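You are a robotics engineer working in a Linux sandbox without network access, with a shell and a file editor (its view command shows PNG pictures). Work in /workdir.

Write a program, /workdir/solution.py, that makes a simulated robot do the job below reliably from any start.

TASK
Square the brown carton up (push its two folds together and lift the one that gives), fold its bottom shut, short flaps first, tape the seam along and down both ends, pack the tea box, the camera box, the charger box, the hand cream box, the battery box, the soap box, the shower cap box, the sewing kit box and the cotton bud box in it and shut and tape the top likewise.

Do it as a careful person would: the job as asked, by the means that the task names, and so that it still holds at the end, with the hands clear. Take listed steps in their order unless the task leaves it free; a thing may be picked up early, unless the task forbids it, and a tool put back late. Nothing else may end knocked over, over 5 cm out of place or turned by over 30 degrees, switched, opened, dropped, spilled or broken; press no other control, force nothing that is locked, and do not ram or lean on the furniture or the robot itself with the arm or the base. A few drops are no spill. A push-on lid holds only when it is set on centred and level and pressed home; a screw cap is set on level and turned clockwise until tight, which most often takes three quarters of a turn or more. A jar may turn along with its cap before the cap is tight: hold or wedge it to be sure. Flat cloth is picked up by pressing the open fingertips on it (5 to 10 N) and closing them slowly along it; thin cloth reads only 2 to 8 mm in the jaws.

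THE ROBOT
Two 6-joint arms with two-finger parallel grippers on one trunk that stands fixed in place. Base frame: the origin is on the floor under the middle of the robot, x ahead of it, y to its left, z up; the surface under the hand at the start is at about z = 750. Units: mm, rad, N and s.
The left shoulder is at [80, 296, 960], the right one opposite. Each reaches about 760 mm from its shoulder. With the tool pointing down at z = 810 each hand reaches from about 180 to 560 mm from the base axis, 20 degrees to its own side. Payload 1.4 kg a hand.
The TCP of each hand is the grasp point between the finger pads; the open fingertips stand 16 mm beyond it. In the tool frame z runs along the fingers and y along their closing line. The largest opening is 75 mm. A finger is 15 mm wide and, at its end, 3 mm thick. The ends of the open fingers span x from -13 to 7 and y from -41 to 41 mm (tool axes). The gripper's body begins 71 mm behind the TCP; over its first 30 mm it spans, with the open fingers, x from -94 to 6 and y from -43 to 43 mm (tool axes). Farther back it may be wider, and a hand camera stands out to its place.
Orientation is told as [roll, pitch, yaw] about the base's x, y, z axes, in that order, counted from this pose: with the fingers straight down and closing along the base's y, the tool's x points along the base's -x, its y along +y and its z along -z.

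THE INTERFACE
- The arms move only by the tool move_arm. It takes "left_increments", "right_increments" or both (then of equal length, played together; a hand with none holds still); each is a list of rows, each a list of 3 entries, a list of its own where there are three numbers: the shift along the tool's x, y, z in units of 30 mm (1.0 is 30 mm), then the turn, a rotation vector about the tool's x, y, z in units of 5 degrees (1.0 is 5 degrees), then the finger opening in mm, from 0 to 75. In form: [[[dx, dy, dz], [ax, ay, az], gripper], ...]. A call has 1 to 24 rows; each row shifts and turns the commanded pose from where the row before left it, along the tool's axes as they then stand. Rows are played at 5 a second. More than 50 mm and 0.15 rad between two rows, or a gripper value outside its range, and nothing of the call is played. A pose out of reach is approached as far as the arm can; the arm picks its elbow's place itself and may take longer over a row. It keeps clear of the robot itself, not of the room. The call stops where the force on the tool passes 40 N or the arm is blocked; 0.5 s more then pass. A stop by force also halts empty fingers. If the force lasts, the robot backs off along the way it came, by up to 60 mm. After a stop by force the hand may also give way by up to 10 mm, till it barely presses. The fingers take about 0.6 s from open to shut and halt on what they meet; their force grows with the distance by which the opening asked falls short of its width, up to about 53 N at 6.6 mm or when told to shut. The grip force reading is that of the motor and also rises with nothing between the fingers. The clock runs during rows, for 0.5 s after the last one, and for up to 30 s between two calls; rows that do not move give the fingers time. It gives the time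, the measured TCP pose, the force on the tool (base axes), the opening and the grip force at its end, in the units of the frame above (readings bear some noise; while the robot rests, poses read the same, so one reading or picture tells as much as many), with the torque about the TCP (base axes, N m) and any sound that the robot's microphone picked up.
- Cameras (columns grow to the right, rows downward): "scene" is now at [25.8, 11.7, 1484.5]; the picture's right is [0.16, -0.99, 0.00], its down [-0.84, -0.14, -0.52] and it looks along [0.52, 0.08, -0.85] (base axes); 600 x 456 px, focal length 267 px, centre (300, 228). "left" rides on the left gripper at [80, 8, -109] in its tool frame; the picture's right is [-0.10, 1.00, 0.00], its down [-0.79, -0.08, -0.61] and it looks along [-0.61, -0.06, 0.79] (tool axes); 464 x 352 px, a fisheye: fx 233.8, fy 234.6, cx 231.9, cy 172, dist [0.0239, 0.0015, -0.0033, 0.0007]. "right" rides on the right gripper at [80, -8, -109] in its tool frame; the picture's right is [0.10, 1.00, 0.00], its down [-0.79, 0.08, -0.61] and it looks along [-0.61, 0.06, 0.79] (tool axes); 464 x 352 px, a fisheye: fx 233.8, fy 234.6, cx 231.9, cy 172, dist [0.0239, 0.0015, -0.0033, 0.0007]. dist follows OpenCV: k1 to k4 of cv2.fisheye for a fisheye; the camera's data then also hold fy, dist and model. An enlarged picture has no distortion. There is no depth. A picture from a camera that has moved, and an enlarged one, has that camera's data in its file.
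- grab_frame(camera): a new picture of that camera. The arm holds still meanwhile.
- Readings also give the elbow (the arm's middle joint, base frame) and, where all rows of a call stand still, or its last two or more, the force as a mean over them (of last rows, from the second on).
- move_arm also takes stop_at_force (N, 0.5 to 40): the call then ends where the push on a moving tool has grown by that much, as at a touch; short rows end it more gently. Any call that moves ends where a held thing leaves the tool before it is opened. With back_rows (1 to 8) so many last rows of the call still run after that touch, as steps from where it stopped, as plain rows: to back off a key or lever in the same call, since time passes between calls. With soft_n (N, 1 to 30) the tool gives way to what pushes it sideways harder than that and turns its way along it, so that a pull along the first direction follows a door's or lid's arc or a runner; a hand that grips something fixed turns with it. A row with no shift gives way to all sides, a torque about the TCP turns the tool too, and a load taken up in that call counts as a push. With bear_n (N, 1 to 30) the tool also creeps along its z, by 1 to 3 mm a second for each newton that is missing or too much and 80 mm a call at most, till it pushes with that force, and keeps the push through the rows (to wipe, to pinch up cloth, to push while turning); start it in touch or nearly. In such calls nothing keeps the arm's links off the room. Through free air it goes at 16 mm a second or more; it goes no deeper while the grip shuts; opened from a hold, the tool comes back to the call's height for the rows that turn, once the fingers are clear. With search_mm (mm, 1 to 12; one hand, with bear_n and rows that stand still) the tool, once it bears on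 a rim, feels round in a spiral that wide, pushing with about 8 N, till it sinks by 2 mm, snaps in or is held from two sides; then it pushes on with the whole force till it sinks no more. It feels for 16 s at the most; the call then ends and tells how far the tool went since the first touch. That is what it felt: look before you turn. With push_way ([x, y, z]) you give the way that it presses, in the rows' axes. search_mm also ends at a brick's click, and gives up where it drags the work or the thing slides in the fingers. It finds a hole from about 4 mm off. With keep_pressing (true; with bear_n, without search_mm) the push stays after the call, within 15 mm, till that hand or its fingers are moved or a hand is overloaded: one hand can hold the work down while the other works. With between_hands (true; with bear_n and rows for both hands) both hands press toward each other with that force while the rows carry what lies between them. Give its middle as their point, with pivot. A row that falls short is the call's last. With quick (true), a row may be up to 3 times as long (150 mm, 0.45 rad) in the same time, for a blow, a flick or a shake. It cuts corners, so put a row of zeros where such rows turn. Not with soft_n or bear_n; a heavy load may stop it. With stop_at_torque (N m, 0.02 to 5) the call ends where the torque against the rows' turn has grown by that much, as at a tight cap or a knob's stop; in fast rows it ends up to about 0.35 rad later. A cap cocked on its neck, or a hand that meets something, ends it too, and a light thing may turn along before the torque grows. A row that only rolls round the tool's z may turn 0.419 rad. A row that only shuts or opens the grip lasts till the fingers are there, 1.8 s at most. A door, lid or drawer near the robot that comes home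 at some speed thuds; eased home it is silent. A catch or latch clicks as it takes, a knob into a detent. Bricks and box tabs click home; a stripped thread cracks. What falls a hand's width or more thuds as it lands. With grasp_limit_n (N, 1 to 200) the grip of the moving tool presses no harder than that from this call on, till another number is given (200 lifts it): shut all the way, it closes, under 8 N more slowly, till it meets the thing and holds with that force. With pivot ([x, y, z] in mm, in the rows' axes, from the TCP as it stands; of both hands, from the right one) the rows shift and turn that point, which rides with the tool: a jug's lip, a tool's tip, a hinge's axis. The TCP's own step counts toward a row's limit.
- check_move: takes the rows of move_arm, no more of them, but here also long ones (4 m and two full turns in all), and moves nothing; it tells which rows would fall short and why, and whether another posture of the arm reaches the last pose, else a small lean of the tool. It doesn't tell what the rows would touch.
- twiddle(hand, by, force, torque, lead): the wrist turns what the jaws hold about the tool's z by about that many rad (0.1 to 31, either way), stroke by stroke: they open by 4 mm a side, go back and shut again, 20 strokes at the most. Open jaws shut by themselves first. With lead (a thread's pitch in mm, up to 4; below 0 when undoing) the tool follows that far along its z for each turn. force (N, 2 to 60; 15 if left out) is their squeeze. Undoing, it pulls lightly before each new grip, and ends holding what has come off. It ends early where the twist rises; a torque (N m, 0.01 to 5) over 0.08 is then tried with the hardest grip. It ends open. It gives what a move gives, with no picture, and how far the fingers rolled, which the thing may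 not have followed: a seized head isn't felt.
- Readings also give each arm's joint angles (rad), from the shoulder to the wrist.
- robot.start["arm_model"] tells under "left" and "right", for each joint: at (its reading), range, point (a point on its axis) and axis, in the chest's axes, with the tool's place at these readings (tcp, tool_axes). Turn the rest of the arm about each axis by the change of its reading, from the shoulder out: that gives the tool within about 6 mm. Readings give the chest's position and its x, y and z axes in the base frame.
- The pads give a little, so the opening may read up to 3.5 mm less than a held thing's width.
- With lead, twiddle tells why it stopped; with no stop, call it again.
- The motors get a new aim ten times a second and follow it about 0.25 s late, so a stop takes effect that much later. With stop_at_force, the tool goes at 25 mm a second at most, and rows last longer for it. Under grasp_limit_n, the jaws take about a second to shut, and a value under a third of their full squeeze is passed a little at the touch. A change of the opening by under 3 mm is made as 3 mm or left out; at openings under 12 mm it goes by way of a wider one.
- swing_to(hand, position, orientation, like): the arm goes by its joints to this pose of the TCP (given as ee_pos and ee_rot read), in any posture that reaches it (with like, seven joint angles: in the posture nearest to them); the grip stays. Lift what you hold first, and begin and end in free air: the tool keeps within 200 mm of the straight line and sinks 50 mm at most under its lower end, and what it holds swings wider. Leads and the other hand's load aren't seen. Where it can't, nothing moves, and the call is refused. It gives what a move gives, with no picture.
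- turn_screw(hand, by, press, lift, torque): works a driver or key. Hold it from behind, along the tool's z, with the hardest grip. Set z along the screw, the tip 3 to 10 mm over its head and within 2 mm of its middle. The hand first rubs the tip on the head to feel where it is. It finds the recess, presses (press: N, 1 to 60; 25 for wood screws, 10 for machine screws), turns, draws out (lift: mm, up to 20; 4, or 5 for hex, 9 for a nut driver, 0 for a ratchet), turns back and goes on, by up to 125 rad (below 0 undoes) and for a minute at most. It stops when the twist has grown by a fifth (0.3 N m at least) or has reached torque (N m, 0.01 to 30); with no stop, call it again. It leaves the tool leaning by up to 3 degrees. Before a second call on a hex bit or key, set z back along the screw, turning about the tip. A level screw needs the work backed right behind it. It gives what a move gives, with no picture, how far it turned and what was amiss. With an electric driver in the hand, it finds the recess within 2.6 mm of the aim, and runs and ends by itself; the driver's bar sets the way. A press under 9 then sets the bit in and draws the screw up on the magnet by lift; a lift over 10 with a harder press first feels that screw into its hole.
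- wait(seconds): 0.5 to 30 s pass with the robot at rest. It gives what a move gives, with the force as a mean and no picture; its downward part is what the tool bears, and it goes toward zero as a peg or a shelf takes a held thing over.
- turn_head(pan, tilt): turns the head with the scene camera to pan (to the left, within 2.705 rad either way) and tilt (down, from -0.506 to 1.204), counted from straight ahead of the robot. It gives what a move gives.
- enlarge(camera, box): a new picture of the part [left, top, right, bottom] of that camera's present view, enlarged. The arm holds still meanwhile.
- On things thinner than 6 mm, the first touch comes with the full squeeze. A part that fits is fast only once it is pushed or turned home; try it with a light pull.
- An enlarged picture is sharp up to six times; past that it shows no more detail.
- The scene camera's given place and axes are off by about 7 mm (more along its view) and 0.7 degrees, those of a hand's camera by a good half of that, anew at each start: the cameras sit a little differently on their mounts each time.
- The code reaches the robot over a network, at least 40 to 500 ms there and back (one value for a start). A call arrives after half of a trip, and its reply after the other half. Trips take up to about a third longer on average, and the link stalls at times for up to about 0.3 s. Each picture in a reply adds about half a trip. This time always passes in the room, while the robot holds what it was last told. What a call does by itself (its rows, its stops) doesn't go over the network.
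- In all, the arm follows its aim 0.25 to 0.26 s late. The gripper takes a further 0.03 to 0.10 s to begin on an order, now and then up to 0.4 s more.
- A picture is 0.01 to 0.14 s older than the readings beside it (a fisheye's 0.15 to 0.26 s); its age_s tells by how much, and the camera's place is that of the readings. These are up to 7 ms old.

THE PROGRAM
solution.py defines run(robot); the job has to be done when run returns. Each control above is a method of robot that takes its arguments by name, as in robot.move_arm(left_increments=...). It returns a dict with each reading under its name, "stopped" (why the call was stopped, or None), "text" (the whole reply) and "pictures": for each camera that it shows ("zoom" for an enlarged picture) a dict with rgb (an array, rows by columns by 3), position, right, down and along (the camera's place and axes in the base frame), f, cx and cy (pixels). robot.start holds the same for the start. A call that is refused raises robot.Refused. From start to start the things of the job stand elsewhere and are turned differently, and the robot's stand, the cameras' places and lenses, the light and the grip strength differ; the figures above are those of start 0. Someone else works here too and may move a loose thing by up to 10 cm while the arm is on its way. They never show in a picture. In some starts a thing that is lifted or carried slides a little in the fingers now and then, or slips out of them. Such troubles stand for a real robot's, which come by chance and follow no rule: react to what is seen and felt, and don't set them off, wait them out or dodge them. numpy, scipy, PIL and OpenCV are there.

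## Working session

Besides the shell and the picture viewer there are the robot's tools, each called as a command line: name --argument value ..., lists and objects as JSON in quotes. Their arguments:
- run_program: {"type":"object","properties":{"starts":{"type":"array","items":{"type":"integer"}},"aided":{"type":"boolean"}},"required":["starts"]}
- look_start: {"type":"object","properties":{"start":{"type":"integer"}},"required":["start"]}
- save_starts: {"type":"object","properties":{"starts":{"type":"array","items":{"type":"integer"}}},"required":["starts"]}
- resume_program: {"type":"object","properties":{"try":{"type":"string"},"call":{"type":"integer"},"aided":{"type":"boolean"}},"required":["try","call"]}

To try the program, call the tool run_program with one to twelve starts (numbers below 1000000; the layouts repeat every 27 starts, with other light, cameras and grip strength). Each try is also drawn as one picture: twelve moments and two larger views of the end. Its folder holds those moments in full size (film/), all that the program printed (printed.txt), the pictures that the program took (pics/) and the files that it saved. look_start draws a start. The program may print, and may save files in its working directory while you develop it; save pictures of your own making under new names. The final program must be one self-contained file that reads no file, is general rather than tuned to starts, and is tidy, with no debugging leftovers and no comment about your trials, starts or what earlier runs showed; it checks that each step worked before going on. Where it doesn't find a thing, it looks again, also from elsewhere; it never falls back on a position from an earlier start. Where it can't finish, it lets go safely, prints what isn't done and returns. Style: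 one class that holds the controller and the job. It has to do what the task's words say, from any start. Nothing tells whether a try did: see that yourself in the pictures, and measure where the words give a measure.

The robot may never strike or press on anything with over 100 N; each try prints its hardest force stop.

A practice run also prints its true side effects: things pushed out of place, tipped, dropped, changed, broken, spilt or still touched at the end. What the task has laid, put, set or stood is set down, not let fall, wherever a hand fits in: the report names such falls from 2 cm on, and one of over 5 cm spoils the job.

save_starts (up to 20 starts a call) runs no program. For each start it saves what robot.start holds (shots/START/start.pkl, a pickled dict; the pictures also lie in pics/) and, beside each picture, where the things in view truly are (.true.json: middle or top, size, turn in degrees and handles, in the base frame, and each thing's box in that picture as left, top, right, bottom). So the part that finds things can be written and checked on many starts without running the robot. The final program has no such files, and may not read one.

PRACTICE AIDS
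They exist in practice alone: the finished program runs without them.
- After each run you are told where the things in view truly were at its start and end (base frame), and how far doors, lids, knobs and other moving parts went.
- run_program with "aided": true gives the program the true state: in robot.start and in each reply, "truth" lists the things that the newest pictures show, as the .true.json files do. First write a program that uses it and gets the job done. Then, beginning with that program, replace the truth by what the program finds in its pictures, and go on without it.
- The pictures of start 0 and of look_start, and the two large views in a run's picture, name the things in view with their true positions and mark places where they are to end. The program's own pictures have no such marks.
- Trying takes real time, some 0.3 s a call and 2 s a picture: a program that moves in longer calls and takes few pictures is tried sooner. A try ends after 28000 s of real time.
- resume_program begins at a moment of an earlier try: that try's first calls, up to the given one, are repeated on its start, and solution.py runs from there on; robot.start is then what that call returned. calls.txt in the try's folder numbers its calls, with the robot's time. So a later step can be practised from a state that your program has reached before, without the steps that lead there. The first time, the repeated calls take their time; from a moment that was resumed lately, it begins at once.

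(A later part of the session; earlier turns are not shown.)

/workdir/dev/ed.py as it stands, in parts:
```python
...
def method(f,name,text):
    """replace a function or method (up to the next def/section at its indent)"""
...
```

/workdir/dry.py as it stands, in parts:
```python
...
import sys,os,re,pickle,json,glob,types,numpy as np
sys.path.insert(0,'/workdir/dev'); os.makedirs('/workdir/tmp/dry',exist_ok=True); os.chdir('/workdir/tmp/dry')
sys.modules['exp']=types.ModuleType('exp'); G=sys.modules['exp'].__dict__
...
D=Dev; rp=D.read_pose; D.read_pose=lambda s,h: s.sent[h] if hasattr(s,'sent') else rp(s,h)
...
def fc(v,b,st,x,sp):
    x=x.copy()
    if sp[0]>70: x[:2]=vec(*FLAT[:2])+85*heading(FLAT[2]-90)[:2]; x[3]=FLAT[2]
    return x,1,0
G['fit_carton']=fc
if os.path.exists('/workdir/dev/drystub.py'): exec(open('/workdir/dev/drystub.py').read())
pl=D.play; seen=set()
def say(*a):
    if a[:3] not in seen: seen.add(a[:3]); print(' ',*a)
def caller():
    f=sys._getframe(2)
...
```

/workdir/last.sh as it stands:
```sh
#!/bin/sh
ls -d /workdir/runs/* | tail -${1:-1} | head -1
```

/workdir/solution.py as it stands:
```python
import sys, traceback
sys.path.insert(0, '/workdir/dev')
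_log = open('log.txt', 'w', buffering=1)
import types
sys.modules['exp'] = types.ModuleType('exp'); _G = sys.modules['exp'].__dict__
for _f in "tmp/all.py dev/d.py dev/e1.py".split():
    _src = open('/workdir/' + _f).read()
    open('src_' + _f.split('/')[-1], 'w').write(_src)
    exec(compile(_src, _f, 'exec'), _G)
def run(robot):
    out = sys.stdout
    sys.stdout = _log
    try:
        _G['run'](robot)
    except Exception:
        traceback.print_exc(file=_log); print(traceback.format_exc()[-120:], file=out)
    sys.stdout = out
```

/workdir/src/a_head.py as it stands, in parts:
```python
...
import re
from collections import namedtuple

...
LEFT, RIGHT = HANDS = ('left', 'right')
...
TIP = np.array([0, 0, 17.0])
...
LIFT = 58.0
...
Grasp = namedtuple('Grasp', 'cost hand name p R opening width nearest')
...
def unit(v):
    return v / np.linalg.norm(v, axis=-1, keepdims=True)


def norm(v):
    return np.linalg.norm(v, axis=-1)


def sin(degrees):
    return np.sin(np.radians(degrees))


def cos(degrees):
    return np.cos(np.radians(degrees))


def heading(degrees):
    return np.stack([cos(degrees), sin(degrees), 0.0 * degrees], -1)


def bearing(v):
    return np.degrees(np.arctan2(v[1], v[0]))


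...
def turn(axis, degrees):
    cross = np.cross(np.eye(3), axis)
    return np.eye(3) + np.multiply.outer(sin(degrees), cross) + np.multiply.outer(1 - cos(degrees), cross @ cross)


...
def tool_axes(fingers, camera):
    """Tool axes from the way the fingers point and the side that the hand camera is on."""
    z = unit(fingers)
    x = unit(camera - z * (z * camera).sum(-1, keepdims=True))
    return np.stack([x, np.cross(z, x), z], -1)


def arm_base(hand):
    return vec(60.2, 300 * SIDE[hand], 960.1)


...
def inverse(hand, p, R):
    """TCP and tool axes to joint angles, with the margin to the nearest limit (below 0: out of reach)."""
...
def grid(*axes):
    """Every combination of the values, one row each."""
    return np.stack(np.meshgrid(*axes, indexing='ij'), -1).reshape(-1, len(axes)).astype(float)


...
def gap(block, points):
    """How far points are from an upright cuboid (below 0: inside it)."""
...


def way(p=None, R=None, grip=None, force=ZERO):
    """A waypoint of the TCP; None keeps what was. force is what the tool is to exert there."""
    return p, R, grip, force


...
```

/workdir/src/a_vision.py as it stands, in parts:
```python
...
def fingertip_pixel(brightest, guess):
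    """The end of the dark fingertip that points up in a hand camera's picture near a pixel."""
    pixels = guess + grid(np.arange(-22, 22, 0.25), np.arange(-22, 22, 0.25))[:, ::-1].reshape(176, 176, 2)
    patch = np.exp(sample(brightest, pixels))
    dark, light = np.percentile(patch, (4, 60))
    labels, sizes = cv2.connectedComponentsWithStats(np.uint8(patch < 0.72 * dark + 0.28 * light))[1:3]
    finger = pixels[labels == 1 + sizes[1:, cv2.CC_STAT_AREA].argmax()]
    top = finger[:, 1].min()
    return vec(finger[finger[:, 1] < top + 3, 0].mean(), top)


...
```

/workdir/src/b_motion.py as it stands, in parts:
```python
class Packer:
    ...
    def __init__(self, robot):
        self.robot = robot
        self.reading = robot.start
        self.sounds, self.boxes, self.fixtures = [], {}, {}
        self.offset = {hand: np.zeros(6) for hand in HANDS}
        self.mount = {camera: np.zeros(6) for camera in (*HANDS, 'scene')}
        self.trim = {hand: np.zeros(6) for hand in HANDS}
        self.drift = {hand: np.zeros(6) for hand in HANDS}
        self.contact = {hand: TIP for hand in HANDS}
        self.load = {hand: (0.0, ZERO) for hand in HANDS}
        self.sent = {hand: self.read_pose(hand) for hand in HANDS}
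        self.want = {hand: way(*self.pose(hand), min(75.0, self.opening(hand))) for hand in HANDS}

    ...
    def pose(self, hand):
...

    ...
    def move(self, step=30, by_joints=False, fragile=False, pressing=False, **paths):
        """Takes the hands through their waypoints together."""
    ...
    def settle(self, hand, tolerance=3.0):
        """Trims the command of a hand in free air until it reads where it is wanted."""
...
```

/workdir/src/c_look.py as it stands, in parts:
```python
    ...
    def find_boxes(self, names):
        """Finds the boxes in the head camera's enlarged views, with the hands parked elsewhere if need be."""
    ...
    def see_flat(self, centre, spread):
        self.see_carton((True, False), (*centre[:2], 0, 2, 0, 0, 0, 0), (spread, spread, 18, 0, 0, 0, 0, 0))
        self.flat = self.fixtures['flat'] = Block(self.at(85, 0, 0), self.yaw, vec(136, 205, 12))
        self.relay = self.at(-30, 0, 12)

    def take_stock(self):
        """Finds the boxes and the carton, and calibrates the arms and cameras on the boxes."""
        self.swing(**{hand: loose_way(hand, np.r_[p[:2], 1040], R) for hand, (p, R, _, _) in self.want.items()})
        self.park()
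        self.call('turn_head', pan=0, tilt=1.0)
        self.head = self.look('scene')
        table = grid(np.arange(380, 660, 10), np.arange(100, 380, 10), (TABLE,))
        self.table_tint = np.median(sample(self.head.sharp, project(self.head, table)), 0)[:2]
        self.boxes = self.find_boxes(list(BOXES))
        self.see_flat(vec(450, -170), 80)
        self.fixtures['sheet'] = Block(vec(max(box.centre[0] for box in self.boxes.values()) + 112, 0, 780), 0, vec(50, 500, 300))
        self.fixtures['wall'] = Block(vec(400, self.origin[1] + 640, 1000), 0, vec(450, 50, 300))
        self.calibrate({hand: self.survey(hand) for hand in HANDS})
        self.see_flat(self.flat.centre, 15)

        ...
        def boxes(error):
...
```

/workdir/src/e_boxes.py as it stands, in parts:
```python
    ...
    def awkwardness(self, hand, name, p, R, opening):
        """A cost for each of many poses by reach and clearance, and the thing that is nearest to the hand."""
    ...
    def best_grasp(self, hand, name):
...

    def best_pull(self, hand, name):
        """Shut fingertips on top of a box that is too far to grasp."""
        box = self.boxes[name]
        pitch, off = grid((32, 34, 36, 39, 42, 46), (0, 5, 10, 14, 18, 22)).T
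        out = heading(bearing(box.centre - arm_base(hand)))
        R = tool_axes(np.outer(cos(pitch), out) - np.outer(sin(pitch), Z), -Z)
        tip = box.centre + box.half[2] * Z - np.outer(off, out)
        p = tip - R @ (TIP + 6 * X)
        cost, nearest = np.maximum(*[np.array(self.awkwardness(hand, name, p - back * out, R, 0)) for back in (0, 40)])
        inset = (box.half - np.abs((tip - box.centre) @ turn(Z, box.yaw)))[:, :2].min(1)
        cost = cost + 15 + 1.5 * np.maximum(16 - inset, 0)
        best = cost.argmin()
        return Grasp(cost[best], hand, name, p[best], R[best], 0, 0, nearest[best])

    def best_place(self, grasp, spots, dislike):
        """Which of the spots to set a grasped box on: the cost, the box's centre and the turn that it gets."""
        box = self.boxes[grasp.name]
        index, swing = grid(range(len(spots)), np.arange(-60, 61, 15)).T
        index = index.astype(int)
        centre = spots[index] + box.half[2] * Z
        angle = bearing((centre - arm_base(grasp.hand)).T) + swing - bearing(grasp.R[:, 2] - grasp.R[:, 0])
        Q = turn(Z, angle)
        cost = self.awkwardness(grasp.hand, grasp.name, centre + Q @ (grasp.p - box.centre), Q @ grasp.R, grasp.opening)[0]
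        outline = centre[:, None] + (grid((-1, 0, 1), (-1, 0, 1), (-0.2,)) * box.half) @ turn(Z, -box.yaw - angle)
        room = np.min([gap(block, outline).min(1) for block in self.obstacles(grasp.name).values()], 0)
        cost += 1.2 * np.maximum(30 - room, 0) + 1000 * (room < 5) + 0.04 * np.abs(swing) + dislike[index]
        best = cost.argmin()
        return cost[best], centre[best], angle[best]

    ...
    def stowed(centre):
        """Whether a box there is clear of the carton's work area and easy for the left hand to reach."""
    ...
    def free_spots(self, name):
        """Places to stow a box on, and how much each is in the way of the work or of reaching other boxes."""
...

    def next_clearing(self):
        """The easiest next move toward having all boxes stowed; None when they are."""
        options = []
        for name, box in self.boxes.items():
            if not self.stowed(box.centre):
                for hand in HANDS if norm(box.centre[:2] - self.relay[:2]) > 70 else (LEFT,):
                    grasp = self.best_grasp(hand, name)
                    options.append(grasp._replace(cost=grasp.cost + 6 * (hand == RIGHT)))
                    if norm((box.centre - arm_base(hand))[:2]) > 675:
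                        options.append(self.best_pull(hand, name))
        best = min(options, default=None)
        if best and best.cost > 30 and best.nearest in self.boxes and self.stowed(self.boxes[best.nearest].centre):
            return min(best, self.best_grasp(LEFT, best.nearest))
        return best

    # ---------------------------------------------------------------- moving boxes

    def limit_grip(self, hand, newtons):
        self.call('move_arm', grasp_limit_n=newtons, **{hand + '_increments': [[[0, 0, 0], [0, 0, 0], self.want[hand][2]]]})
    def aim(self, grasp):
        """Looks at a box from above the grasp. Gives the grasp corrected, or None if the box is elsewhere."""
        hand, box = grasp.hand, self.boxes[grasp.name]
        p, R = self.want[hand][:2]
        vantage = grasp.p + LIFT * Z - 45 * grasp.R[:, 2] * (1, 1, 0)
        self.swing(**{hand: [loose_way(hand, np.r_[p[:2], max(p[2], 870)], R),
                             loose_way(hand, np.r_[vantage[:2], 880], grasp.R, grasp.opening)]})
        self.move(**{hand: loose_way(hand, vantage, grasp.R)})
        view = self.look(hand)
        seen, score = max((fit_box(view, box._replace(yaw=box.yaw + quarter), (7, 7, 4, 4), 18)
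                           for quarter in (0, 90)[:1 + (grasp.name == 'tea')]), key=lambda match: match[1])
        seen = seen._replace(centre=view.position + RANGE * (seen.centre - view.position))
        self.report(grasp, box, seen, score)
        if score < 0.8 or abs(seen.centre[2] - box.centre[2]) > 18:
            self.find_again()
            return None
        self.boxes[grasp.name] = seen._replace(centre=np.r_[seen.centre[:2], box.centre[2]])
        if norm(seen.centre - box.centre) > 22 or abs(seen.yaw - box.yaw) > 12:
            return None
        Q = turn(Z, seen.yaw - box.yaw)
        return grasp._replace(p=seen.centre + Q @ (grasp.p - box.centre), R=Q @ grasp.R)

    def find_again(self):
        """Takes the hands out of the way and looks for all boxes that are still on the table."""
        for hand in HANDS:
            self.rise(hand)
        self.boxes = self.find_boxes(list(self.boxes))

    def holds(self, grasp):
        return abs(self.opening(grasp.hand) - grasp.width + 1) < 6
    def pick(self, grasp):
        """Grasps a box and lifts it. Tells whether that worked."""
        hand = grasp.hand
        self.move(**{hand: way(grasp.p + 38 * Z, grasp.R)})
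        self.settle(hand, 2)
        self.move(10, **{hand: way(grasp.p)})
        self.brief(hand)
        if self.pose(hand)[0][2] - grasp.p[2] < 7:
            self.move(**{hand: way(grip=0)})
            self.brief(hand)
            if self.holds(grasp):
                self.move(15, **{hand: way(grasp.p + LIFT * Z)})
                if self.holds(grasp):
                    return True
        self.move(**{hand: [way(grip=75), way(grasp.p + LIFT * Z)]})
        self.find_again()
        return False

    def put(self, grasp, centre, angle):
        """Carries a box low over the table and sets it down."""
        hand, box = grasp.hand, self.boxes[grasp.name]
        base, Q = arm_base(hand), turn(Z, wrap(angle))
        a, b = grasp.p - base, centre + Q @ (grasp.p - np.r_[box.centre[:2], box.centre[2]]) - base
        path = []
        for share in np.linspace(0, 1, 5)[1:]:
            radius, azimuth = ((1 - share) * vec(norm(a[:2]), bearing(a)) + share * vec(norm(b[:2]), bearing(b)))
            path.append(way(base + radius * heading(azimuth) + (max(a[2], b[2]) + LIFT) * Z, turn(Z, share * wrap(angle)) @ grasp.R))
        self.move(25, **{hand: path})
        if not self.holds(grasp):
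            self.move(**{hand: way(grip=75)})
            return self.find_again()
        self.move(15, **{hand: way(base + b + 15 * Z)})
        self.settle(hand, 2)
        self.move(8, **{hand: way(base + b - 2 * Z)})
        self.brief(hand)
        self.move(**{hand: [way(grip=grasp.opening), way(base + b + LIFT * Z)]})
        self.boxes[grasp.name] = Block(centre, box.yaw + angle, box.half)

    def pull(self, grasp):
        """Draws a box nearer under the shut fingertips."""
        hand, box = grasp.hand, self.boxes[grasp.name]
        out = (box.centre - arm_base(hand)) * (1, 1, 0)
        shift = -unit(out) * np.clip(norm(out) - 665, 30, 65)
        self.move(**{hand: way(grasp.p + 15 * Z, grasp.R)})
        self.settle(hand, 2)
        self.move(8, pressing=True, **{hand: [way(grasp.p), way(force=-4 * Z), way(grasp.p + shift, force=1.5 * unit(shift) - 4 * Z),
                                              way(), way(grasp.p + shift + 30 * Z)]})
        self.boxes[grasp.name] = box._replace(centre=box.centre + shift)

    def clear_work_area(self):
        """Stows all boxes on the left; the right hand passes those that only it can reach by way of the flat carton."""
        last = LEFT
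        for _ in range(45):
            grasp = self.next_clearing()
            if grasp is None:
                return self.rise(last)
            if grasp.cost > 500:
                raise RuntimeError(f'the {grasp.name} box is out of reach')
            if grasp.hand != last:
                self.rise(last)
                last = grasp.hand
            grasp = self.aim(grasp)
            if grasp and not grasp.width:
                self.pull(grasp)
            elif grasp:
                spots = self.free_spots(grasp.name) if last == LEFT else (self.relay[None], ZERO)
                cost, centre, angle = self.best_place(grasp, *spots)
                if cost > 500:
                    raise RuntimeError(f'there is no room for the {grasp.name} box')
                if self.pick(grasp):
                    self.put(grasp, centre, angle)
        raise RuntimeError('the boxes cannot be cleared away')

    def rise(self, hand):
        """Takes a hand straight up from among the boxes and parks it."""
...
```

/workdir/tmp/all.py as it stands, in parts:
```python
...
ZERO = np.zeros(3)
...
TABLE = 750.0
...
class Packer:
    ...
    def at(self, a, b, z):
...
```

resume_program --try "095_start5" --call 27 --aided true

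```text
start 5: the program ran to its end; ended at 135 s after 54 calls; force stops 0; side effects: none; picture: runs/097_start5/film.png
truly, at the start (base frame, mm): tea box middle [450.0, 295.0, 773.0], turned 16.0 degrees; brown carton inside top [475.0, -110.0, 838.0], turned -90.0 degrees; camera box middle [707.0, 6.0, 772.0], turned 1.0 degrees; charger box middle [509.0, 62.0, 767.0], turned 10.0 degrees; hand cream box middle [760.0, 132.0, 768.0], turned 138.0 degrees; battery box middle [719.0, -132.0, 764.0], turned 14.0 degrees; soap box middle [669.0, 229.0, 762.0], turned 69.0 degrees; shower cap box middle [549.0, 205.0, 762.0], turned 172.0 degrees; sewing kit box middle [412.0, 80.0, 760.0], turned 104.0 degrees; cotton bud box middle [737.0, -273.0, 761.0], turned -125.0 degrees; brown carton front bottom flap middle [426.0, -110.0, 752.0], turned to 0.0 degrees (shut 90.0, open 0.0); brown carton left bottom flap middle [430.0, -75.0, 759.0], turned to 0.0 degrees (shut 90.0, open 0.0); brown carton back bottom flap middle [426.0, -280.0, 762.0], turned to 0.0 degrees (shut 90.0, open 0.0); brown carton left wall middle [520.0, -75.0, 759.0], turned to 2.0 degrees (shut 90.0, open 0.0); brown carton back wall middle [520.0, -280.0, 762.0], turned to 178.0 degrees (shut 90.0, open 0.0); brown carton left top flap middle [610.0, -75.0, 759.0], turned to 0.0 degrees (shut 90.0, open 0.0)
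truly, at the end (base frame, mm): brown carton middle [509.0, -112.0, 752.0], turned -85.0 degrees; tea box middle [445.0, 297.0, 773.0], turned 17.0 degrees; brown carton inside top [464.0, -116.0, 838.0], turned -85.0 degrees; camera box middle [675.0, 22.0, 772.0], turned -22.0 degrees; charger box middle [487.0, 64.0, 767.0], turned 17.0 degrees; hand cream box middle [760.0, 132.0, 768.0], turned 138.0 degrees; battery box middle [719.0, -132.0, 764.0], turned 14.0 degrees; soap box middle [669.0, 229.0, 762.0], turned 69.0 degrees; shower cap box middle [570.0, 184.0, 762.0], turned 172.0 degrees; sewing kit box middle [395.0, 78.0, 760.0], turned 103.0 degrees; cotton bud box middle [737.0, -273.0, 761.0], turned -125.0 degrees; brown carton left top flap middle [595.0, -69.0, 759.0], turned to 0.0 degrees (shut 90.0, open 0.0); brown carton front top flap middle [602.0, -104.0, 752.0], turned to 0.0 degrees (shut 90.0, open 0.0); brown carton left wall middle [505.0, -77.0, 759.0], turned to 2.0 degrees (shut 90.0, open 0.0); brown carton left bottom flap middle [416.0, -85.0, 759.0], turned to 0.0 degrees (shut 90.0, open 0.0); carton leaflet middle [919.0, -121.0, 883.0], turned -88.0 degrees
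truly, parts that move: brown carton front bottom flap turns from 90 (shut) to 0 (open) degrees: 0 at the start, 0 to 0 on the way, 0 at the end; brown carton left bottom flap turns from 90 (shut) to 0 (open) degrees: 0 at the start, 0 to 0 on the way, 0 at the end; brown carton back bottom flap turns from 90 (shut) to 0 (open) degrees: 0 at the start, 0 to 0 on the way, 0 at the end; brown carton left wall turns from 90 (shut) to 0 (open) degrees: 2 at the start, 2 to 2 on the way, 2 at the end; brown carton back wall turns from 90 (shut) to 0 (open) degrees: 178 at the start, 178 to 178 on the way, 178 at the end; brown carton left top flap turns from 90 (shut) to 0 (open) degrees: 0 at the start, 0 to 0 on the way, 0 at the end; brown carton front top flap turns from 90 (shut) to 0 (open) degrees: 0 at the start, 0 to 0 on the way, 0 at the end
```

```bash
cd /workdir && d=$(./last.sh); cut -c1-200 $d/log.txt
```

```text
31 sewin l grasp c=0 pitch=75 at=[415.  79. 760.] d=[-1. -1. -1.],0 sc=2.4 true=[ 2. -2. -1.],-0 tilt=0
   box [412.0, 80.0, 760.0] 104.0 0
sewing kit l p=[412.7  79.3 785.2] err=[-1.3  1.7 -0.6] [0.4 0.1 0.1] F=[3.9, -2.2, 8.7] op=0.4
 l p=[394.2  77.6 785.1] err=[-1.8  0.1 -0.8] [ 0.3  0.4 -0.4] F=[7.8, -2.3, 5.2] op=0.4
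   box [395.0, 78.0, 760.0] 103.0 0
45 charg l grasp c=3 pitch=75 at=[513.  61. 767.] d=[-3. -0.  1.],0 sc=1.5 true=[ 1. -1.  1.],0 tilt=0
   box [509.0, 62.0, 767.0] 10.0 0
charger l p=[468.1  52.5 779.1] err=[-3.1 -1.2 -3.7] [-0.   0.5 -0.7] F=[0.5, -1.7, 6.3] op=34.2
 l p=[454.7  52.8 778.5] err=[-2.7  1.7 -4.3] [-0.   0.6 -0.4] F=[4.0, -3.7, 2.7] op=34.6
   box [496.0, 64.0, 767.0] 10.0 0
57 showe l grasp c=0 pitch=75 at=[553. 204. 762.] d=[-2.  3. -0.],0 sc=1.8 true=[ 2.  2. -0.],-0 tilt=0
   box [549.0, 205.0, 762.0] 172.0 0
shower cap l p=[535.1 225.1 775.6] err=[-0.1  0.6  0.2] [0.2 0.  0.1] F=[0.5, 0.5, 3.0] op=74.9
 l p=[535.5 225.1 776. ] err=[0.3 0.6 0.6] [ 0.1 -0.1  0.2] F=[0.5, 0.5, 1.6] op=0.0
   box [570.0, 184.0, 762.0] 172.0 0
 l p=[506.4 256.4 775. ] err=[ 1.1 -1.7 -0.4] [-0.2 -0.4 -0.2] F=[3.5, -1.1, -2.9] op=0.0
   box [570.0, 184.0, 762.0] 172.0 0
   box [570.0, 184.0, 762.0] 172.0 0
70 camer l pull c=40 pitch=36 at=[712.   5. 773.] d=[-1.  3.  3.],-0 sc=1.6 true=[4. 2. 3.],-1 tilt=0
   box [707.0, 6.0, 772.0] 1.0 0
camera l p=[701.   13.1 785.9] err=[-2.8  1.6 -8. ] [0.2 0.9 0.4] F=[-10.3, 3.9, 2.7] op=74.9
 l p=[704.3  12.1 784.5] err=[ 0.6  0.5 -9.5] [-0.2 -0.1  0.3] F=[6.7, -3.2, 0.0] op=49.7
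   box [715.0, 3.0, 773.0] -21.0 0
 l p=[663.6  31.2 783. ] err=[  0.9   1.3 -10.9] [0.1 0.6 0.3] F=[8.2, -4.2, -2.6] op=49.7
   box [675.0, 22.0, 773.0] -22.0 0
   box [675.0, 22.0, 772.0] -22.0 0
```

```bash
cd /workdir
python3 - <<'E'
import sys; sys.path.insert(0,'/workdir/dev'); from ed import *
method('src/e_boxes.py','best_pull','''
    def best_pull(self, hand, name):
        """For a box too far to grasp: the upper finger's pad on its top, the lower finger before it."""
        box = self.boxes[name]
        pitch, swing, roll, off, aside = grid((36, 40, 44, 48, 52, 56), (-14, 0, 14), (-90, 90), np.arange(0, 29, 3),
                                              np.arange(-16, 17, 4)).T
        azimuth = bearing(box.centre - arm_base(hand)) + swing
        R = tool_axes(heading(azimuth) * cos(pitch)[:, None] - np.outer(sin(pitch), Z), -Z) @ turn(Z, roll)
        tip = box.centre + box.half[2] * Z - heading(azimuth) * off[:, None] + heading(azimuth + 90) * aside[:, None]
        opening = np.minimum((2 * box.half[2] - 4) / cos(pitch) - 3, 60)
        down = -R[..., 1] * np.sign(R[:, 2:, 1]) * opening[:, None]
        inset = (box.half - np.abs((tip - box.centre) @ turn(Z, box.yaw)))[:, :2].min(1)
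        room = np.minimum(gap(box, tip + down + 5 * R[..., 0]), gap(box, tip + down - 5 * R[..., 0]))
        cost = 12 + 2 * np.maximum(box.half[2] + 3 - inset, 0) + 3 * np.maximum(4 - room, 0) + 0.2 * np.abs(aside)
        p, good = tip + down / 2 - R @ TIP, np.argsort(cost + 1000 * (inverse(hand, tip - R @ TIP, R)[1] < 0.03))[:300]
        extra, nearest = self.awkwardness(hand, name, p[good], R[good], 40)
        best = np.argmin(cost[good] + extra)
        i = good[best]
        return Grasp(cost[i] + extra[best], hand, name, p[i], R[i], opening[i], 0, nearest[best])
''')
method('src/e_boxes.py','pull','''
    def pull(self, grasp):
        """Draws a box nearer under a finger's pad."""
        hand, box = grasp.hand, self.boxes[grasp.name]
        out = (box.centre - arm_base(hand)) * (1, 1, 0)
        shift = -unit(out) * np.clip(norm(out) - 650, 35, 70)
        self.move(**{hand: way(grasp.p + 38 * Z, grasp.R)})
        self.settle(hand, 2)
        self.move(8, pressing=True, **{hand: [way(grasp.p), way(force=-4 * Z), way(grasp.p + shift, force=1.5 * unit(shift) - 4 * Z),
                                              way(), way(grasp.p + 1.2 * shift + LIFT * Z)]})
        self.find_again()
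''')
method('src/e_boxes.py','next_clearing','''
    def next_clearing(self):
        """The easiest next move toward having all boxes stowed; None when they are."""
        options = []
        for name, box in self.boxes.items():
            if not self.stowed(box.centre):
                for hand in HANDS if norm(box.centre[:2] - self.relay[:2]) > 70 else (LEFT,):
                    grasp = self.best_grasp(hand, name)
                    options.append(grasp._replace(cost=grasp.cost + 6 * (hand == RIGHT)))
                    if 640 < norm((box.centre - arm_base(hand))[:2]) < 770:
                        options.append(self.best_pull(hand, name))
        options = [grasp._replace(cost=grasp.cost + 12 * self.tried[grasp.hand, grasp.name, grasp.width]) for grasp in options]
        best = min(options, default=None)
        if best and best.cost > 30 and best.nearest in self.boxes and self.stowed(self.boxes[best.nearest].centre):
            blocker = self.best_grasp(LEFT, best.nearest)
            return min(best, blocker._replace(cost=blocker.cost + 25 * self.tried[LEFT, blocker.name, blocker.width]))
        return best
''')
sub('src/e_boxes.py',"            grasp = self.aim(grasp)\n","            self.tried[grasp.hand, grasp.name, grasp.width] += 1\n            grasp = self.aim(grasp)\n")
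sub('src/b_motion.py',"self.fixtures = [], {}, {}","self.fixtures, self.tried = [], {}, {}, Counter()")
sub('src/a_head.py',"import namedtuple","import Counter, namedtuple")
sub('src/e_boxes.py',"score < 0.8 or abs(seen.centre[2] - box.centre[2]) > 18:","score < 0.95 or abs(seen.centre[2] - box.centre[2]) > 13:")
sub('src/e_boxes.py',"        self.boxes = self.find_boxes(list(self.boxes))","""        self.boxes = self.find_boxes(list(self.boxes))
        if 'flat' in self.fixtures:
            self.see_flat(self.flat.centre, 25)""")
sub('src/e_boxes.py',"        self.rise(hand)\n        self.boxes","        self.rise(hand)\n        self.boxes")
sub('src/e_boxes.py','''        """Grasps a box and lifts it. Tells whether that worked."""''','''        """Grasps a box and lifts it. Gives the grasp as it was made, or None."""''')
sub('src/e_boxes.py','''            if self.holds(grasp):
                self.move(15, **{hand: way(grasp.p + LIFT * Z)})
                if self.holds(grasp):
                    return True''','''            made = grasp._replace(p=self.pose(hand)[0])
            if self.holds(grasp):
                self.move(15, **{hand: way(grasp.p + LIFT * Z)})
                if self.holds(grasp):
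                    return made''')
sub('src/e_boxes.py',"        self.find_again()\n        return False","        return self.find_again()")
sub('src/e_boxes.py',"                if self.pick(grasp):\n","                grasp = self.pick(grasp)\n                if grasp:\n")
sub('src/e_boxes.py',"(grasp.p - np.r_[box.centre[:2], box.centre[2]])","(grasp.p - box.centre)")
sub('src/c_look.py',"        self.fixtures['sheet'] =","        self.fixtures['sheet'] =")
sub('dry.py',"G['fit_carton']=fc","""G['fit_carton']=fc
pu=D.pull
def pull(s,g):
    pu(s,g); b=s.boxes[g.name]; o=(b.centre-arm_base(g.hand))*(1,1,0); s.boxes[g.name]=b._replace(centre=b.centre-unit(o)*np.clip(norm(o)-650,35,70))
D.pull=pull
D.report=lambda s,g,*a:print(f"{g.name[:3]}:{g.hand[0]}{'' if g.width else 'P'}{g.cost:.0f}",end=' ')""")
sub('dry.py',"    if sp[0]>70: x[:2]","    if st==(True,False) and x[4]<5 and not hasattr(D,'moved'): x[:2]")
E
cat > dev/e1.py <<'E'
def run(robot):
    s=Dev(robot); s.take_stock(); s.ck('stock')
    for h in HANDS: s.limit_grip(h,12)
    try: s.clear_work_area()
    finally: s.pic(); s.ck('cleared')
E
for s in 0 1 2 3 5 6 7 8 9 10 11 12 13; do echo -n "$s "; python3 dry.py $s 2>&1 | tail -5 | cut -c1-250; done
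```

```text
0 cot:r8 cot:l12 dry ok
1                        ~~~~~~~~~~~~~~~^^^^^^^^^^^^^^^^^^^^^^^^^
  File "tmp/all.py", line 332, in fingertip_pixel
    finger = pixels[labels == 1 + sizes[1:, cv2.CC_STAT_AREA].argmax()]
                                  ~~~~~~~~~~~~~~~~~~~~~~~~~~~~~~~~~~^^
ValueError: attempt to get argmax of an empty sequence
2 han:l0 cam:l3 sew:l10 sho:rP18 sho:r17 sho:l14 bat:r20 bat:l14 dry ok
3 sew:l0 han:l5 sho:l10 cot:r12 bat:rP12 cot:l18 bat:r20 bat:l13 dry ok
5 sew:l0 cha:l4 cot:rP12 cam:lP20 cam:l10 bat:rP21 bat:r13 bat:l21 han:lP22 han:l21 cot:r35 cot:l30 dry ok
6 sho:l5 cot:rP17 bat:lP21 bat:rP23 bat:l10 cot:r30 cot:l12 dry ok
7                        ~~~~~~~~~~~~~~~^^^^^^^^^^^^^^^^^^^^^^^^^
  File "tmp/all.py", line 332, in fingertip_pixel
    finger = pixels[labels == 1 + sizes[1:, cv2.CC_STAT_AREA].argmax()]
                                  ~~~~~~~~~~~~~~~~~~~~~~~~~~~~~~~~~~^^
ValueError: attempt to get argmax of an empty sequence
8 sew:l3 cha:lP12 cha:l4 bat:rP12 bat:lP16 bat:l11 cot:r17 cot:l19 dry ok
9                        ~~~~~~~~~~~~~~~^^^^^^^^^^^^^^^^^^^^^^^^^
  File "tmp/all.py", line 332, in fingertip_pixel
    finger = pixels[labels == 1 + sizes[1:, cv2.CC_STAT_AREA].argmax()]
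                                  ~~~~~~~~~~~~~~~~~~~~~~~~~~~~~~~~~~^^
ValueError: attempt to get argmax of an empty sequence
10 cha:l0 sho:l5 sew:l12 cot:rP14 cot:r22 bat:rP25 cot:l31 bat:r50 bat:l21 dry ok
11     try: s.clear_work_area()
         ~~~~~~~~~~~~~~~~~^^
  File "tmp/all.py", line 1315, in clear_work_area
    raise RuntimeError(f'there is no room for the {grasp.name} box')
RuntimeError: there is no room for the battery box
12 sho:r6 cha:l7 bat:lP12 bat:l10 han:l3 sho:l15 cot:lP20 cot:l8 dry ok
13 cha:l0 sew:l2 sho:lP12 soa:lP12 bat:rP12 bat:r9 soa:l13 bat:l17 cot:r18 han:rP18 han:lP22 sho:lP24 cot:l25 han:l30 dry ok
```

```bash
cd /workdir && python3 - <<'E'
import sys; sys.path.insert(0,'/workdir/dev'); from ed import *
sub('src/c_look.py',"        self.relay = self.at(-30, 0, 12)\n","")
sub('src/e_boxes.py',"if norm(box.centre[:2] - self.relay[:2]) > 70 else (LEFT,):","if box.centre[2] - box.half[2] < TABLE + 6 else (LEFT,):")
sub('src/e_boxes.py',"spots = self.free_spots(grasp.name) if last == LEFT else (self.relay[None], ZERO)","spots = self.free_spots(grasp.name) if last == LEFT else self.relay_spots()")
sub('src/e_boxes.py',"    def next_clearing(self):",'''    def relay_spots(self):
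        """Places on the flat carton where the left hand can take a box over, and how far they are for it."""
        spots = np.array([self.at(a, b, 12) for a, b in grid(range(-75, 60, 20), range(-90, 91, 20))])
        return spots, 0.08 * np.abs(norm((spots - arm_base(LEFT))[:, :2]) - 520)

    def next_clearing(self):''')
sub('src/e_boxes.py',"""            self.see_flat(self.flat.centre, 25)""","""            self.see_flat(self.flat.centre, 25)
            for name, box in self.boxes.items():
                if gap(self.flat, box.centre * (1, 1, 0) + TABLE * Z) < 0:
                    ray = self.head.position - box.centre
                    self.boxes[name] = box._replace(centre=box.centre + ray * 12 / ray[2])""")
sub('src/a_vision.py',"np.uint8(patch < 0.72","np.uint8(patch <= 0.72")
sub('src/a_vision.py',"0.28 * light))","0.28 * light + 0.01))")
E
for s in 1 7 9 10 11 ; do echo -n "$s "; python3 dry.py $s 2>&1 | tail -5 | cut -c1-250; done
```

```text
1 sho:lP12 bat:rP12 bat:r13 bat:l13 cot:r18 cot:l15 sho:l23 dry ok
7 bat:l2 sho:r11 sho:l12 dry ok
9 bat:l3 cot:r9 cot:l13 dry ok
10 cha:l0 sho:l5 sew:l12 cot:rP14 cot:r22 cot:l20 bat:rP25 bat:r50 bat:l17 dry ok
11 soa:l0 sew:l3 cot:r8 bat:r10 bat:l13 cot:l14 dry ok
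```

run_program --starts '[5,6,13]' --aided true

```text
start 5: the program ran to its end; ended at 500 s after 284 calls; force stops 0; side effects: none; picture: runs/098_start5/film.png
truly, at the start (base frame, mm): tea box middle [450.0, 295.0, 773.0], turned 16.0 degrees; brown carton inside top [475.0, -110.0, 838.0], turned -90.0 degrees; camera box middle [707.0, 6.0, 772.0], turned 1.0 degrees; charger box middle [509.0, 62.0, 767.0], turned 10.0 degrees; hand cream box middle [760.0, 132.0, 768.0], turned 138.0 degrees; battery box middle [719.0, -132.0, 764.0], turned 14.0 degrees; soap box middle [669.0, 229.0, 762.0], turned 69.0 degrees; shower cap box middle [549.0, 205.0, 762.0], turned 172.0 degrees; sewing kit box middle [412.0, 80.0, 760.0], turned 104.0 degrees; cotton bud box middle [737.0, -273.0, 761.0], turned -125.0 degrees; brown carton front bottom flap middle [426.0, -110.0, 752.0], turned to 0.0 degrees (shut 90.0, open 0.0); brown carton left bottom flap middle [430.0, -75.0, 759.0], turned to 0.0 degrees (shut 90.0, open 0.0); brown carton back bottom flap middle [426.0, -280.0, 762.0], turned to 0.0 degrees (shut 90.0, open 0.0); brown carton left wall middle [520.0, -75.0, 759.0], turned to 2.0 degrees (shut 90.0, open 0.0); brown carton back wall middle [520.0, -280.0, 762.0], turned to 178.0 degrees (shut 90.0, open 0.0); brown carton left top flap middle [610.0, -75.0, 759.0], turned to 0.0 degrees (shut 90.0, open 0.0)
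truly, at the end (base frame, mm): brown carton middle [462.0, -133.0, 752.0], turned -86.0 degrees; tea box middle [450.0, 295.0, 773.0], turned 16.0 degrees; brown carton inside top [417.0, -136.0, 838.0], turned -86.0 degrees; camera box middle [365.0, 375.0, 772.0], turned 16.0 degrees; charger box middle [581.0, 296.0, 767.0], turned 0.0 degrees; hand cream box middle [679.0, 208.0, 792.0], turned 174.0 degrees; battery box middle [366.0, 202.0, 764.0], turned 163.0 degrees; soap box middle [672.0, 232.0, 762.0], turned 72.0 degrees; shower cap box middle [549.0, 205.0, 762.0], turned 172.0 degrees; sewing kit box middle [583.0, 372.0, 760.0], turned -171.0 degrees; cotton bud box middle [461.0, 151.0, 761.0], turned 160.0 degrees; brown carton back bottom flap middle [378.0, -308.0, 762.0], turned to 0.0 degrees (shut 90.0, open 0.0); brown carton back wall middle [472.0, -303.0, 762.0], turned to 178.0 degrees (shut 90.0, open 0.0); brown carton front bottom flap middle [368.0, -139.0, 752.0], turned to 0.0 degrees (shut 90.0, open 0.0); blue tape gun middle [515.0, -480.0, 779.0], turned 4.0 degrees; brown carton left bottom flap middle [370.0, -104.0, 758.0], turned to 0.3 degrees (shut 90.0, open 0.0)
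truly, parts that move: brown carton front bottom flap turns from 90 (shut) to 0 (open) degrees: 0 at the start, 0 to 0 on the way, 0 at the end; brown carton left bottom flap turns from 90 (shut) to 0 (open) degrees: 0 at the start, 0 to 0.4 on the way, 0.3 at the end; brown carton back bottom flap turns from 90 (shut) to 0 (open) degrees: 0 at the start, 0 to 0 on the way, 0 at the end; brown carton left wall turns from 90 (shut) to 0 (open) degrees: 2 at the start, 2 to 2 on the way, 2 at the end; brown carton back wall turns from 90 (shut) to 0 (open) degrees: 178 at the start, 178 to 178 on the way, 178 at the end; brown carton left top flap turns from 90 (shut) to 0 (open) degrees: 0 at the start, 0 to 0.3 on the way, 0.3 at the end; brown carton back top flap turns from 90 (shut) to 0 (open) degrees: 0 at the start, 0 to 0.1 on the way, 0.1 at the end; brown carton right bottom flap turns from 90 (shut) to 0 (open) degrees: -0 at the start, -0 to -0 on the way, -0 at the end

start 6: the program ran to its end; ended at 252 s after 174 calls; force stops 0; side effects: none; picture: runs/098_start6/film.png
truly, at the start (base frame, mm): brown carton middle [481.0, -19.0, 752.0], turned -75.0 degrees; tea box middle [408.0, 186.0, 773.0], turned -88.0 degrees; brown carton inside top [438.0, -30.0, 838.0], turned -75.0 degrees; camera box middle [494.0, 248.0, 772.0], turned 115.0 degrees; charger box middle [591.0, 388.0, 767.0], turned -106.0 degrees; hand cream box middle [679.0, 226.0, 768.0], turned -80.0 degrees; battery box middle [754.0, 67.0, 764.0], turned 21.0 degrees; soap box middle [476.0, 374.0, 762.0], turned -136.0 degrees; shower cap box middle [659.0, 105.0, 762.0], turned 69.0 degrees; sewing kit box middle [587.0, 192.0, 760.0], turned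 10.0 degrees; cotton bud box middle [718.0, -39.0, 761.0], turned -66.0 degrees; brown carton left bottom flap middle [385.0, -8.0, 759.0], turned to 0.0 degrees (shut 90.0, open 0.0); brown carton front bottom flap middle [390.0, -43.0, 752.0], turned to 0.0 degrees (shut 90.0, open 0.0); brown carton left wall middle [472.0, 15.0, 759.0], turned to 2.0 degrees (shut 90.0, open 0.0); brown carton back bottom flap middle [433.0, -207.0, 762.0], turned to 0.0 degrees (shut 90.0, open 0.0); brown carton left top flap middle [559.0, 38.0, 759.0], turned to 0.0 degrees (shut 90.0, open 0.0)
truly, at the end (base frame, mm): brown carton middle [473.0, -26.0, 752.0], turned -74.0 degrees; tea box middle [408.0, 186.0, 773.0], turned -88.0 degrees; brown carton inside top [430.0, -38.0, 838.0], turned -74.0 degrees; camera box middle [494.0, 248.0, 772.0], turned 115.0 degrees; charger box middle [591.0, 388.0, 767.0], turned -106.0 degrees; hand cream box middle [679.0, 226.0, 768.0], turned -80.0 degrees; battery box middle [541.0, 470.0, 764.0], turned 20.0 degrees; soap box middle [476.0, 374.0, 762.0], turned -136.0 degrees; shower cap box middle [669.0, 455.0, 762.0], turned 106.0 degrees; sewing kit box middle [587.0, 192.0, 760.0], turned 10.0 degrees; cotton bud box middle [394.0, 472.0, 761.0], turned 29.0 degrees; brown carton back bottom flap middle [429.0, -215.0, 762.0], turned to 0.0 degrees (shut 90.0, open 0.0); brown carton back wall middle [520.0, -189.0, 762.0], turned to 178.0 degrees (shut 90.0, open 0.0); blue tape gun middle [561.0, -412.0, 779.0], turned 9.0 degrees; brown carton front bottom flap middle [383.0, -52.0, 752.0], turned to 0.0 degrees (shut 90.0, open 0.0); brown carton left bottom flap middle [377.0, -17.0, 759.0], turned to 0.0 degrees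 (shut 90.0, open 0.0)
truly, parts that move: brown carton left bottom flap turns from 90 (shut) to 0 (open) degrees: 0 at the start, 0 to 0 on the way, 0 at the end; brown carton front bottom flap turns from 90 (shut) to 0 (open) degrees: 0 at the start, 0 to 0 on the way, 0 at the end; brown carton left wall turns from 90 (shut) to 0 (open) degrees: 2 at the start, 2 to 2 on the way, 2 at the end; brown carton back bottom flap turns from 90 (shut) to 0 (open) degrees: 0 at the start, 0 to 0 on the way, 0 at the end; brown carton left top flap turns from 90 (shut) to 0 (open) degrees: 0 at the start, 0 to 0.3 on the way, 0.3 at the end; brown carton back wall turns from 90 (shut) to 0 (open) degrees: 178 at the start, 178 to 178 on the way, 178 at the end; brown carton front top flap turns from 90 (shut) to 0 (open) degrees: 0 at the start, 0 to 0 on the way, -0 at the end; brown carton back top flap turns from 90 (shut) to 0 (open) degrees: 0 at the start, 0 to 0 on the way, 0 at the end

start 13: the program ran to its end; ended at 363 s after 254 calls; force stops 0; side effects: none; picture: runs/098_start13/film.png
truly, at the start (base frame, mm): tea box middle [410.0, 145.0, 773.0], turned 170.0 degrees; brown carton inside top [422.0, -104.0, 838.0], turned -86.0 degrees; camera box middle [523.0, 260.0, 772.0], turned 47.0 degrees; charger box middle [503.0, 86.0, 767.0], turned -92.0 degrees; hand cream box middle [716.0, -38.0, 768.0], turned -68.0 degrees; battery box middle [712.0, -209.0, 764.0], turned 175.0 degrees; soap box middle [703.0, 85.0, 762.0], turned 47.0 degrees; shower cap box middle [744.0, 204.0, 762.0], turned 67.0 degrees; sewing kit box middle [611.0, 91.0, 760.0], turned -8.0 degrees; cotton bud box middle [692.0, -333.0, 761.0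], turned -129.0 degrees; brown carton front bottom flap middle [372.0, -107.0, 752.0], turned to 0.0 degrees (shut 90.0, open 0.0); brown carton left bottom flap middle [374.0, -72.0, 759.0], turned to 0.0 degrees (shut 90.0, open 0.0); brown carton back bottom flap middle [384.0, -277.0, 762.0], turned to 0.0 degrees (shut 90.0, open 0.0); brown carton left wall middle [464.0, -66.0, 759.0], turned to 2.0 degrees (shut 90.0, open 0.0); brown carton back wall middle [477.0, -270.0, 762.0], turned to 178.0 degrees (shut 90.0, open 0.0); brown carton left top flap middle [554.0, -60.0, 759.0], turned to 0.0 degrees (shut 90.0, open 0.0)
truly, at the end (base frame, mm): brown carton middle [455.0, -101.0, 752.0], turned -82.0 degrees; tea box middle [410.0, 145.0, 773.0], turned 170.0 degrees; brown carton inside top [411.0, -107.0, 838.0], turned -82.0 degrees; camera box middle [523.0, 260.0, 772.0], turned 47.0 degrees; charger box middle [579.0, 363.0, 767.0], turned 8.0 degrees; hand cream box middle [588.0, 142.0, 768.0], turned -34.0 degrees; battery box middle [484.0, 364.0, 764.0], turned -164.0 degrees; soap box middle [374.0, 363.0, 762.0], turned 101.0 degrees; shower cap box middle [679.0, 214.0, 762.0], turned 65.0 degrees; sewing kit box middle [675.0, 347.0, 760.0], turned 4.0 degrees; cotton bud box middle [378.0, 265.0, 761.0], turned -11.0 degrees; brown carton back bottom flap middle [387.0, -282.0, 762.0], turned to 0.0 degrees (shut 90.0, open 0.0); brown carton back wall middle [480.0, -269.0, 762.0], turned to 178.0 degrees (shut 90.0, open 0.0); brown carton front bottom flap middle [362.0, -114.0, 752.0], turned to 0.0 degrees (shut 90.0, open 0.0); brown carton left bottom flap middle [361.0, -79.0, 758.0], turned to 0.3 degrees (shut 90.0, open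 0.0); brown carton back top flap middle [572.0, -255.0, 762.0], turned to 0.0 degrees (shut 90.0, open 0.0)
truly, parts that move: brown carton front bottom flap turns from 90 (shut) to 0 (open) degrees: 0 at the start, 0 to 0 on the way, 0 at the end; brown carton left bottom flap turns from 90 (shut) to 0 (open) degrees: 0 at the start, 0 to 0.3 on the way, 0.3 at the end; brown carton back bottom flap turns from 90 (shut) to 0 (open) degrees: 0 at the start, 0 to 0 on the way, 0 at the end; brown carton left wall turns from 90 (shut) to 0 (open) degrees: 2 at the start, 2 to 2 on the way, 2 at the end; brown carton back wall turns from 90 (shut) to 0 (open) degrees: 178 at the start, 178 to 178 on the way, 178 at the end; brown carton left top flap turns from 90 (shut) to 0 (open) degrees: 0 at the start, 0 to 0.3 on the way, 0.3 at the end; brown carton back top flap turns from 90 (shut) to 0 (open) degrees: 0 at the start, 0 to 0 on the way, 0 at the end; brown carton front top flap turns from 90 (shut) to 0 (open) degrees: 0 at the start, 0 to 0 on the way, 0 at the end
```

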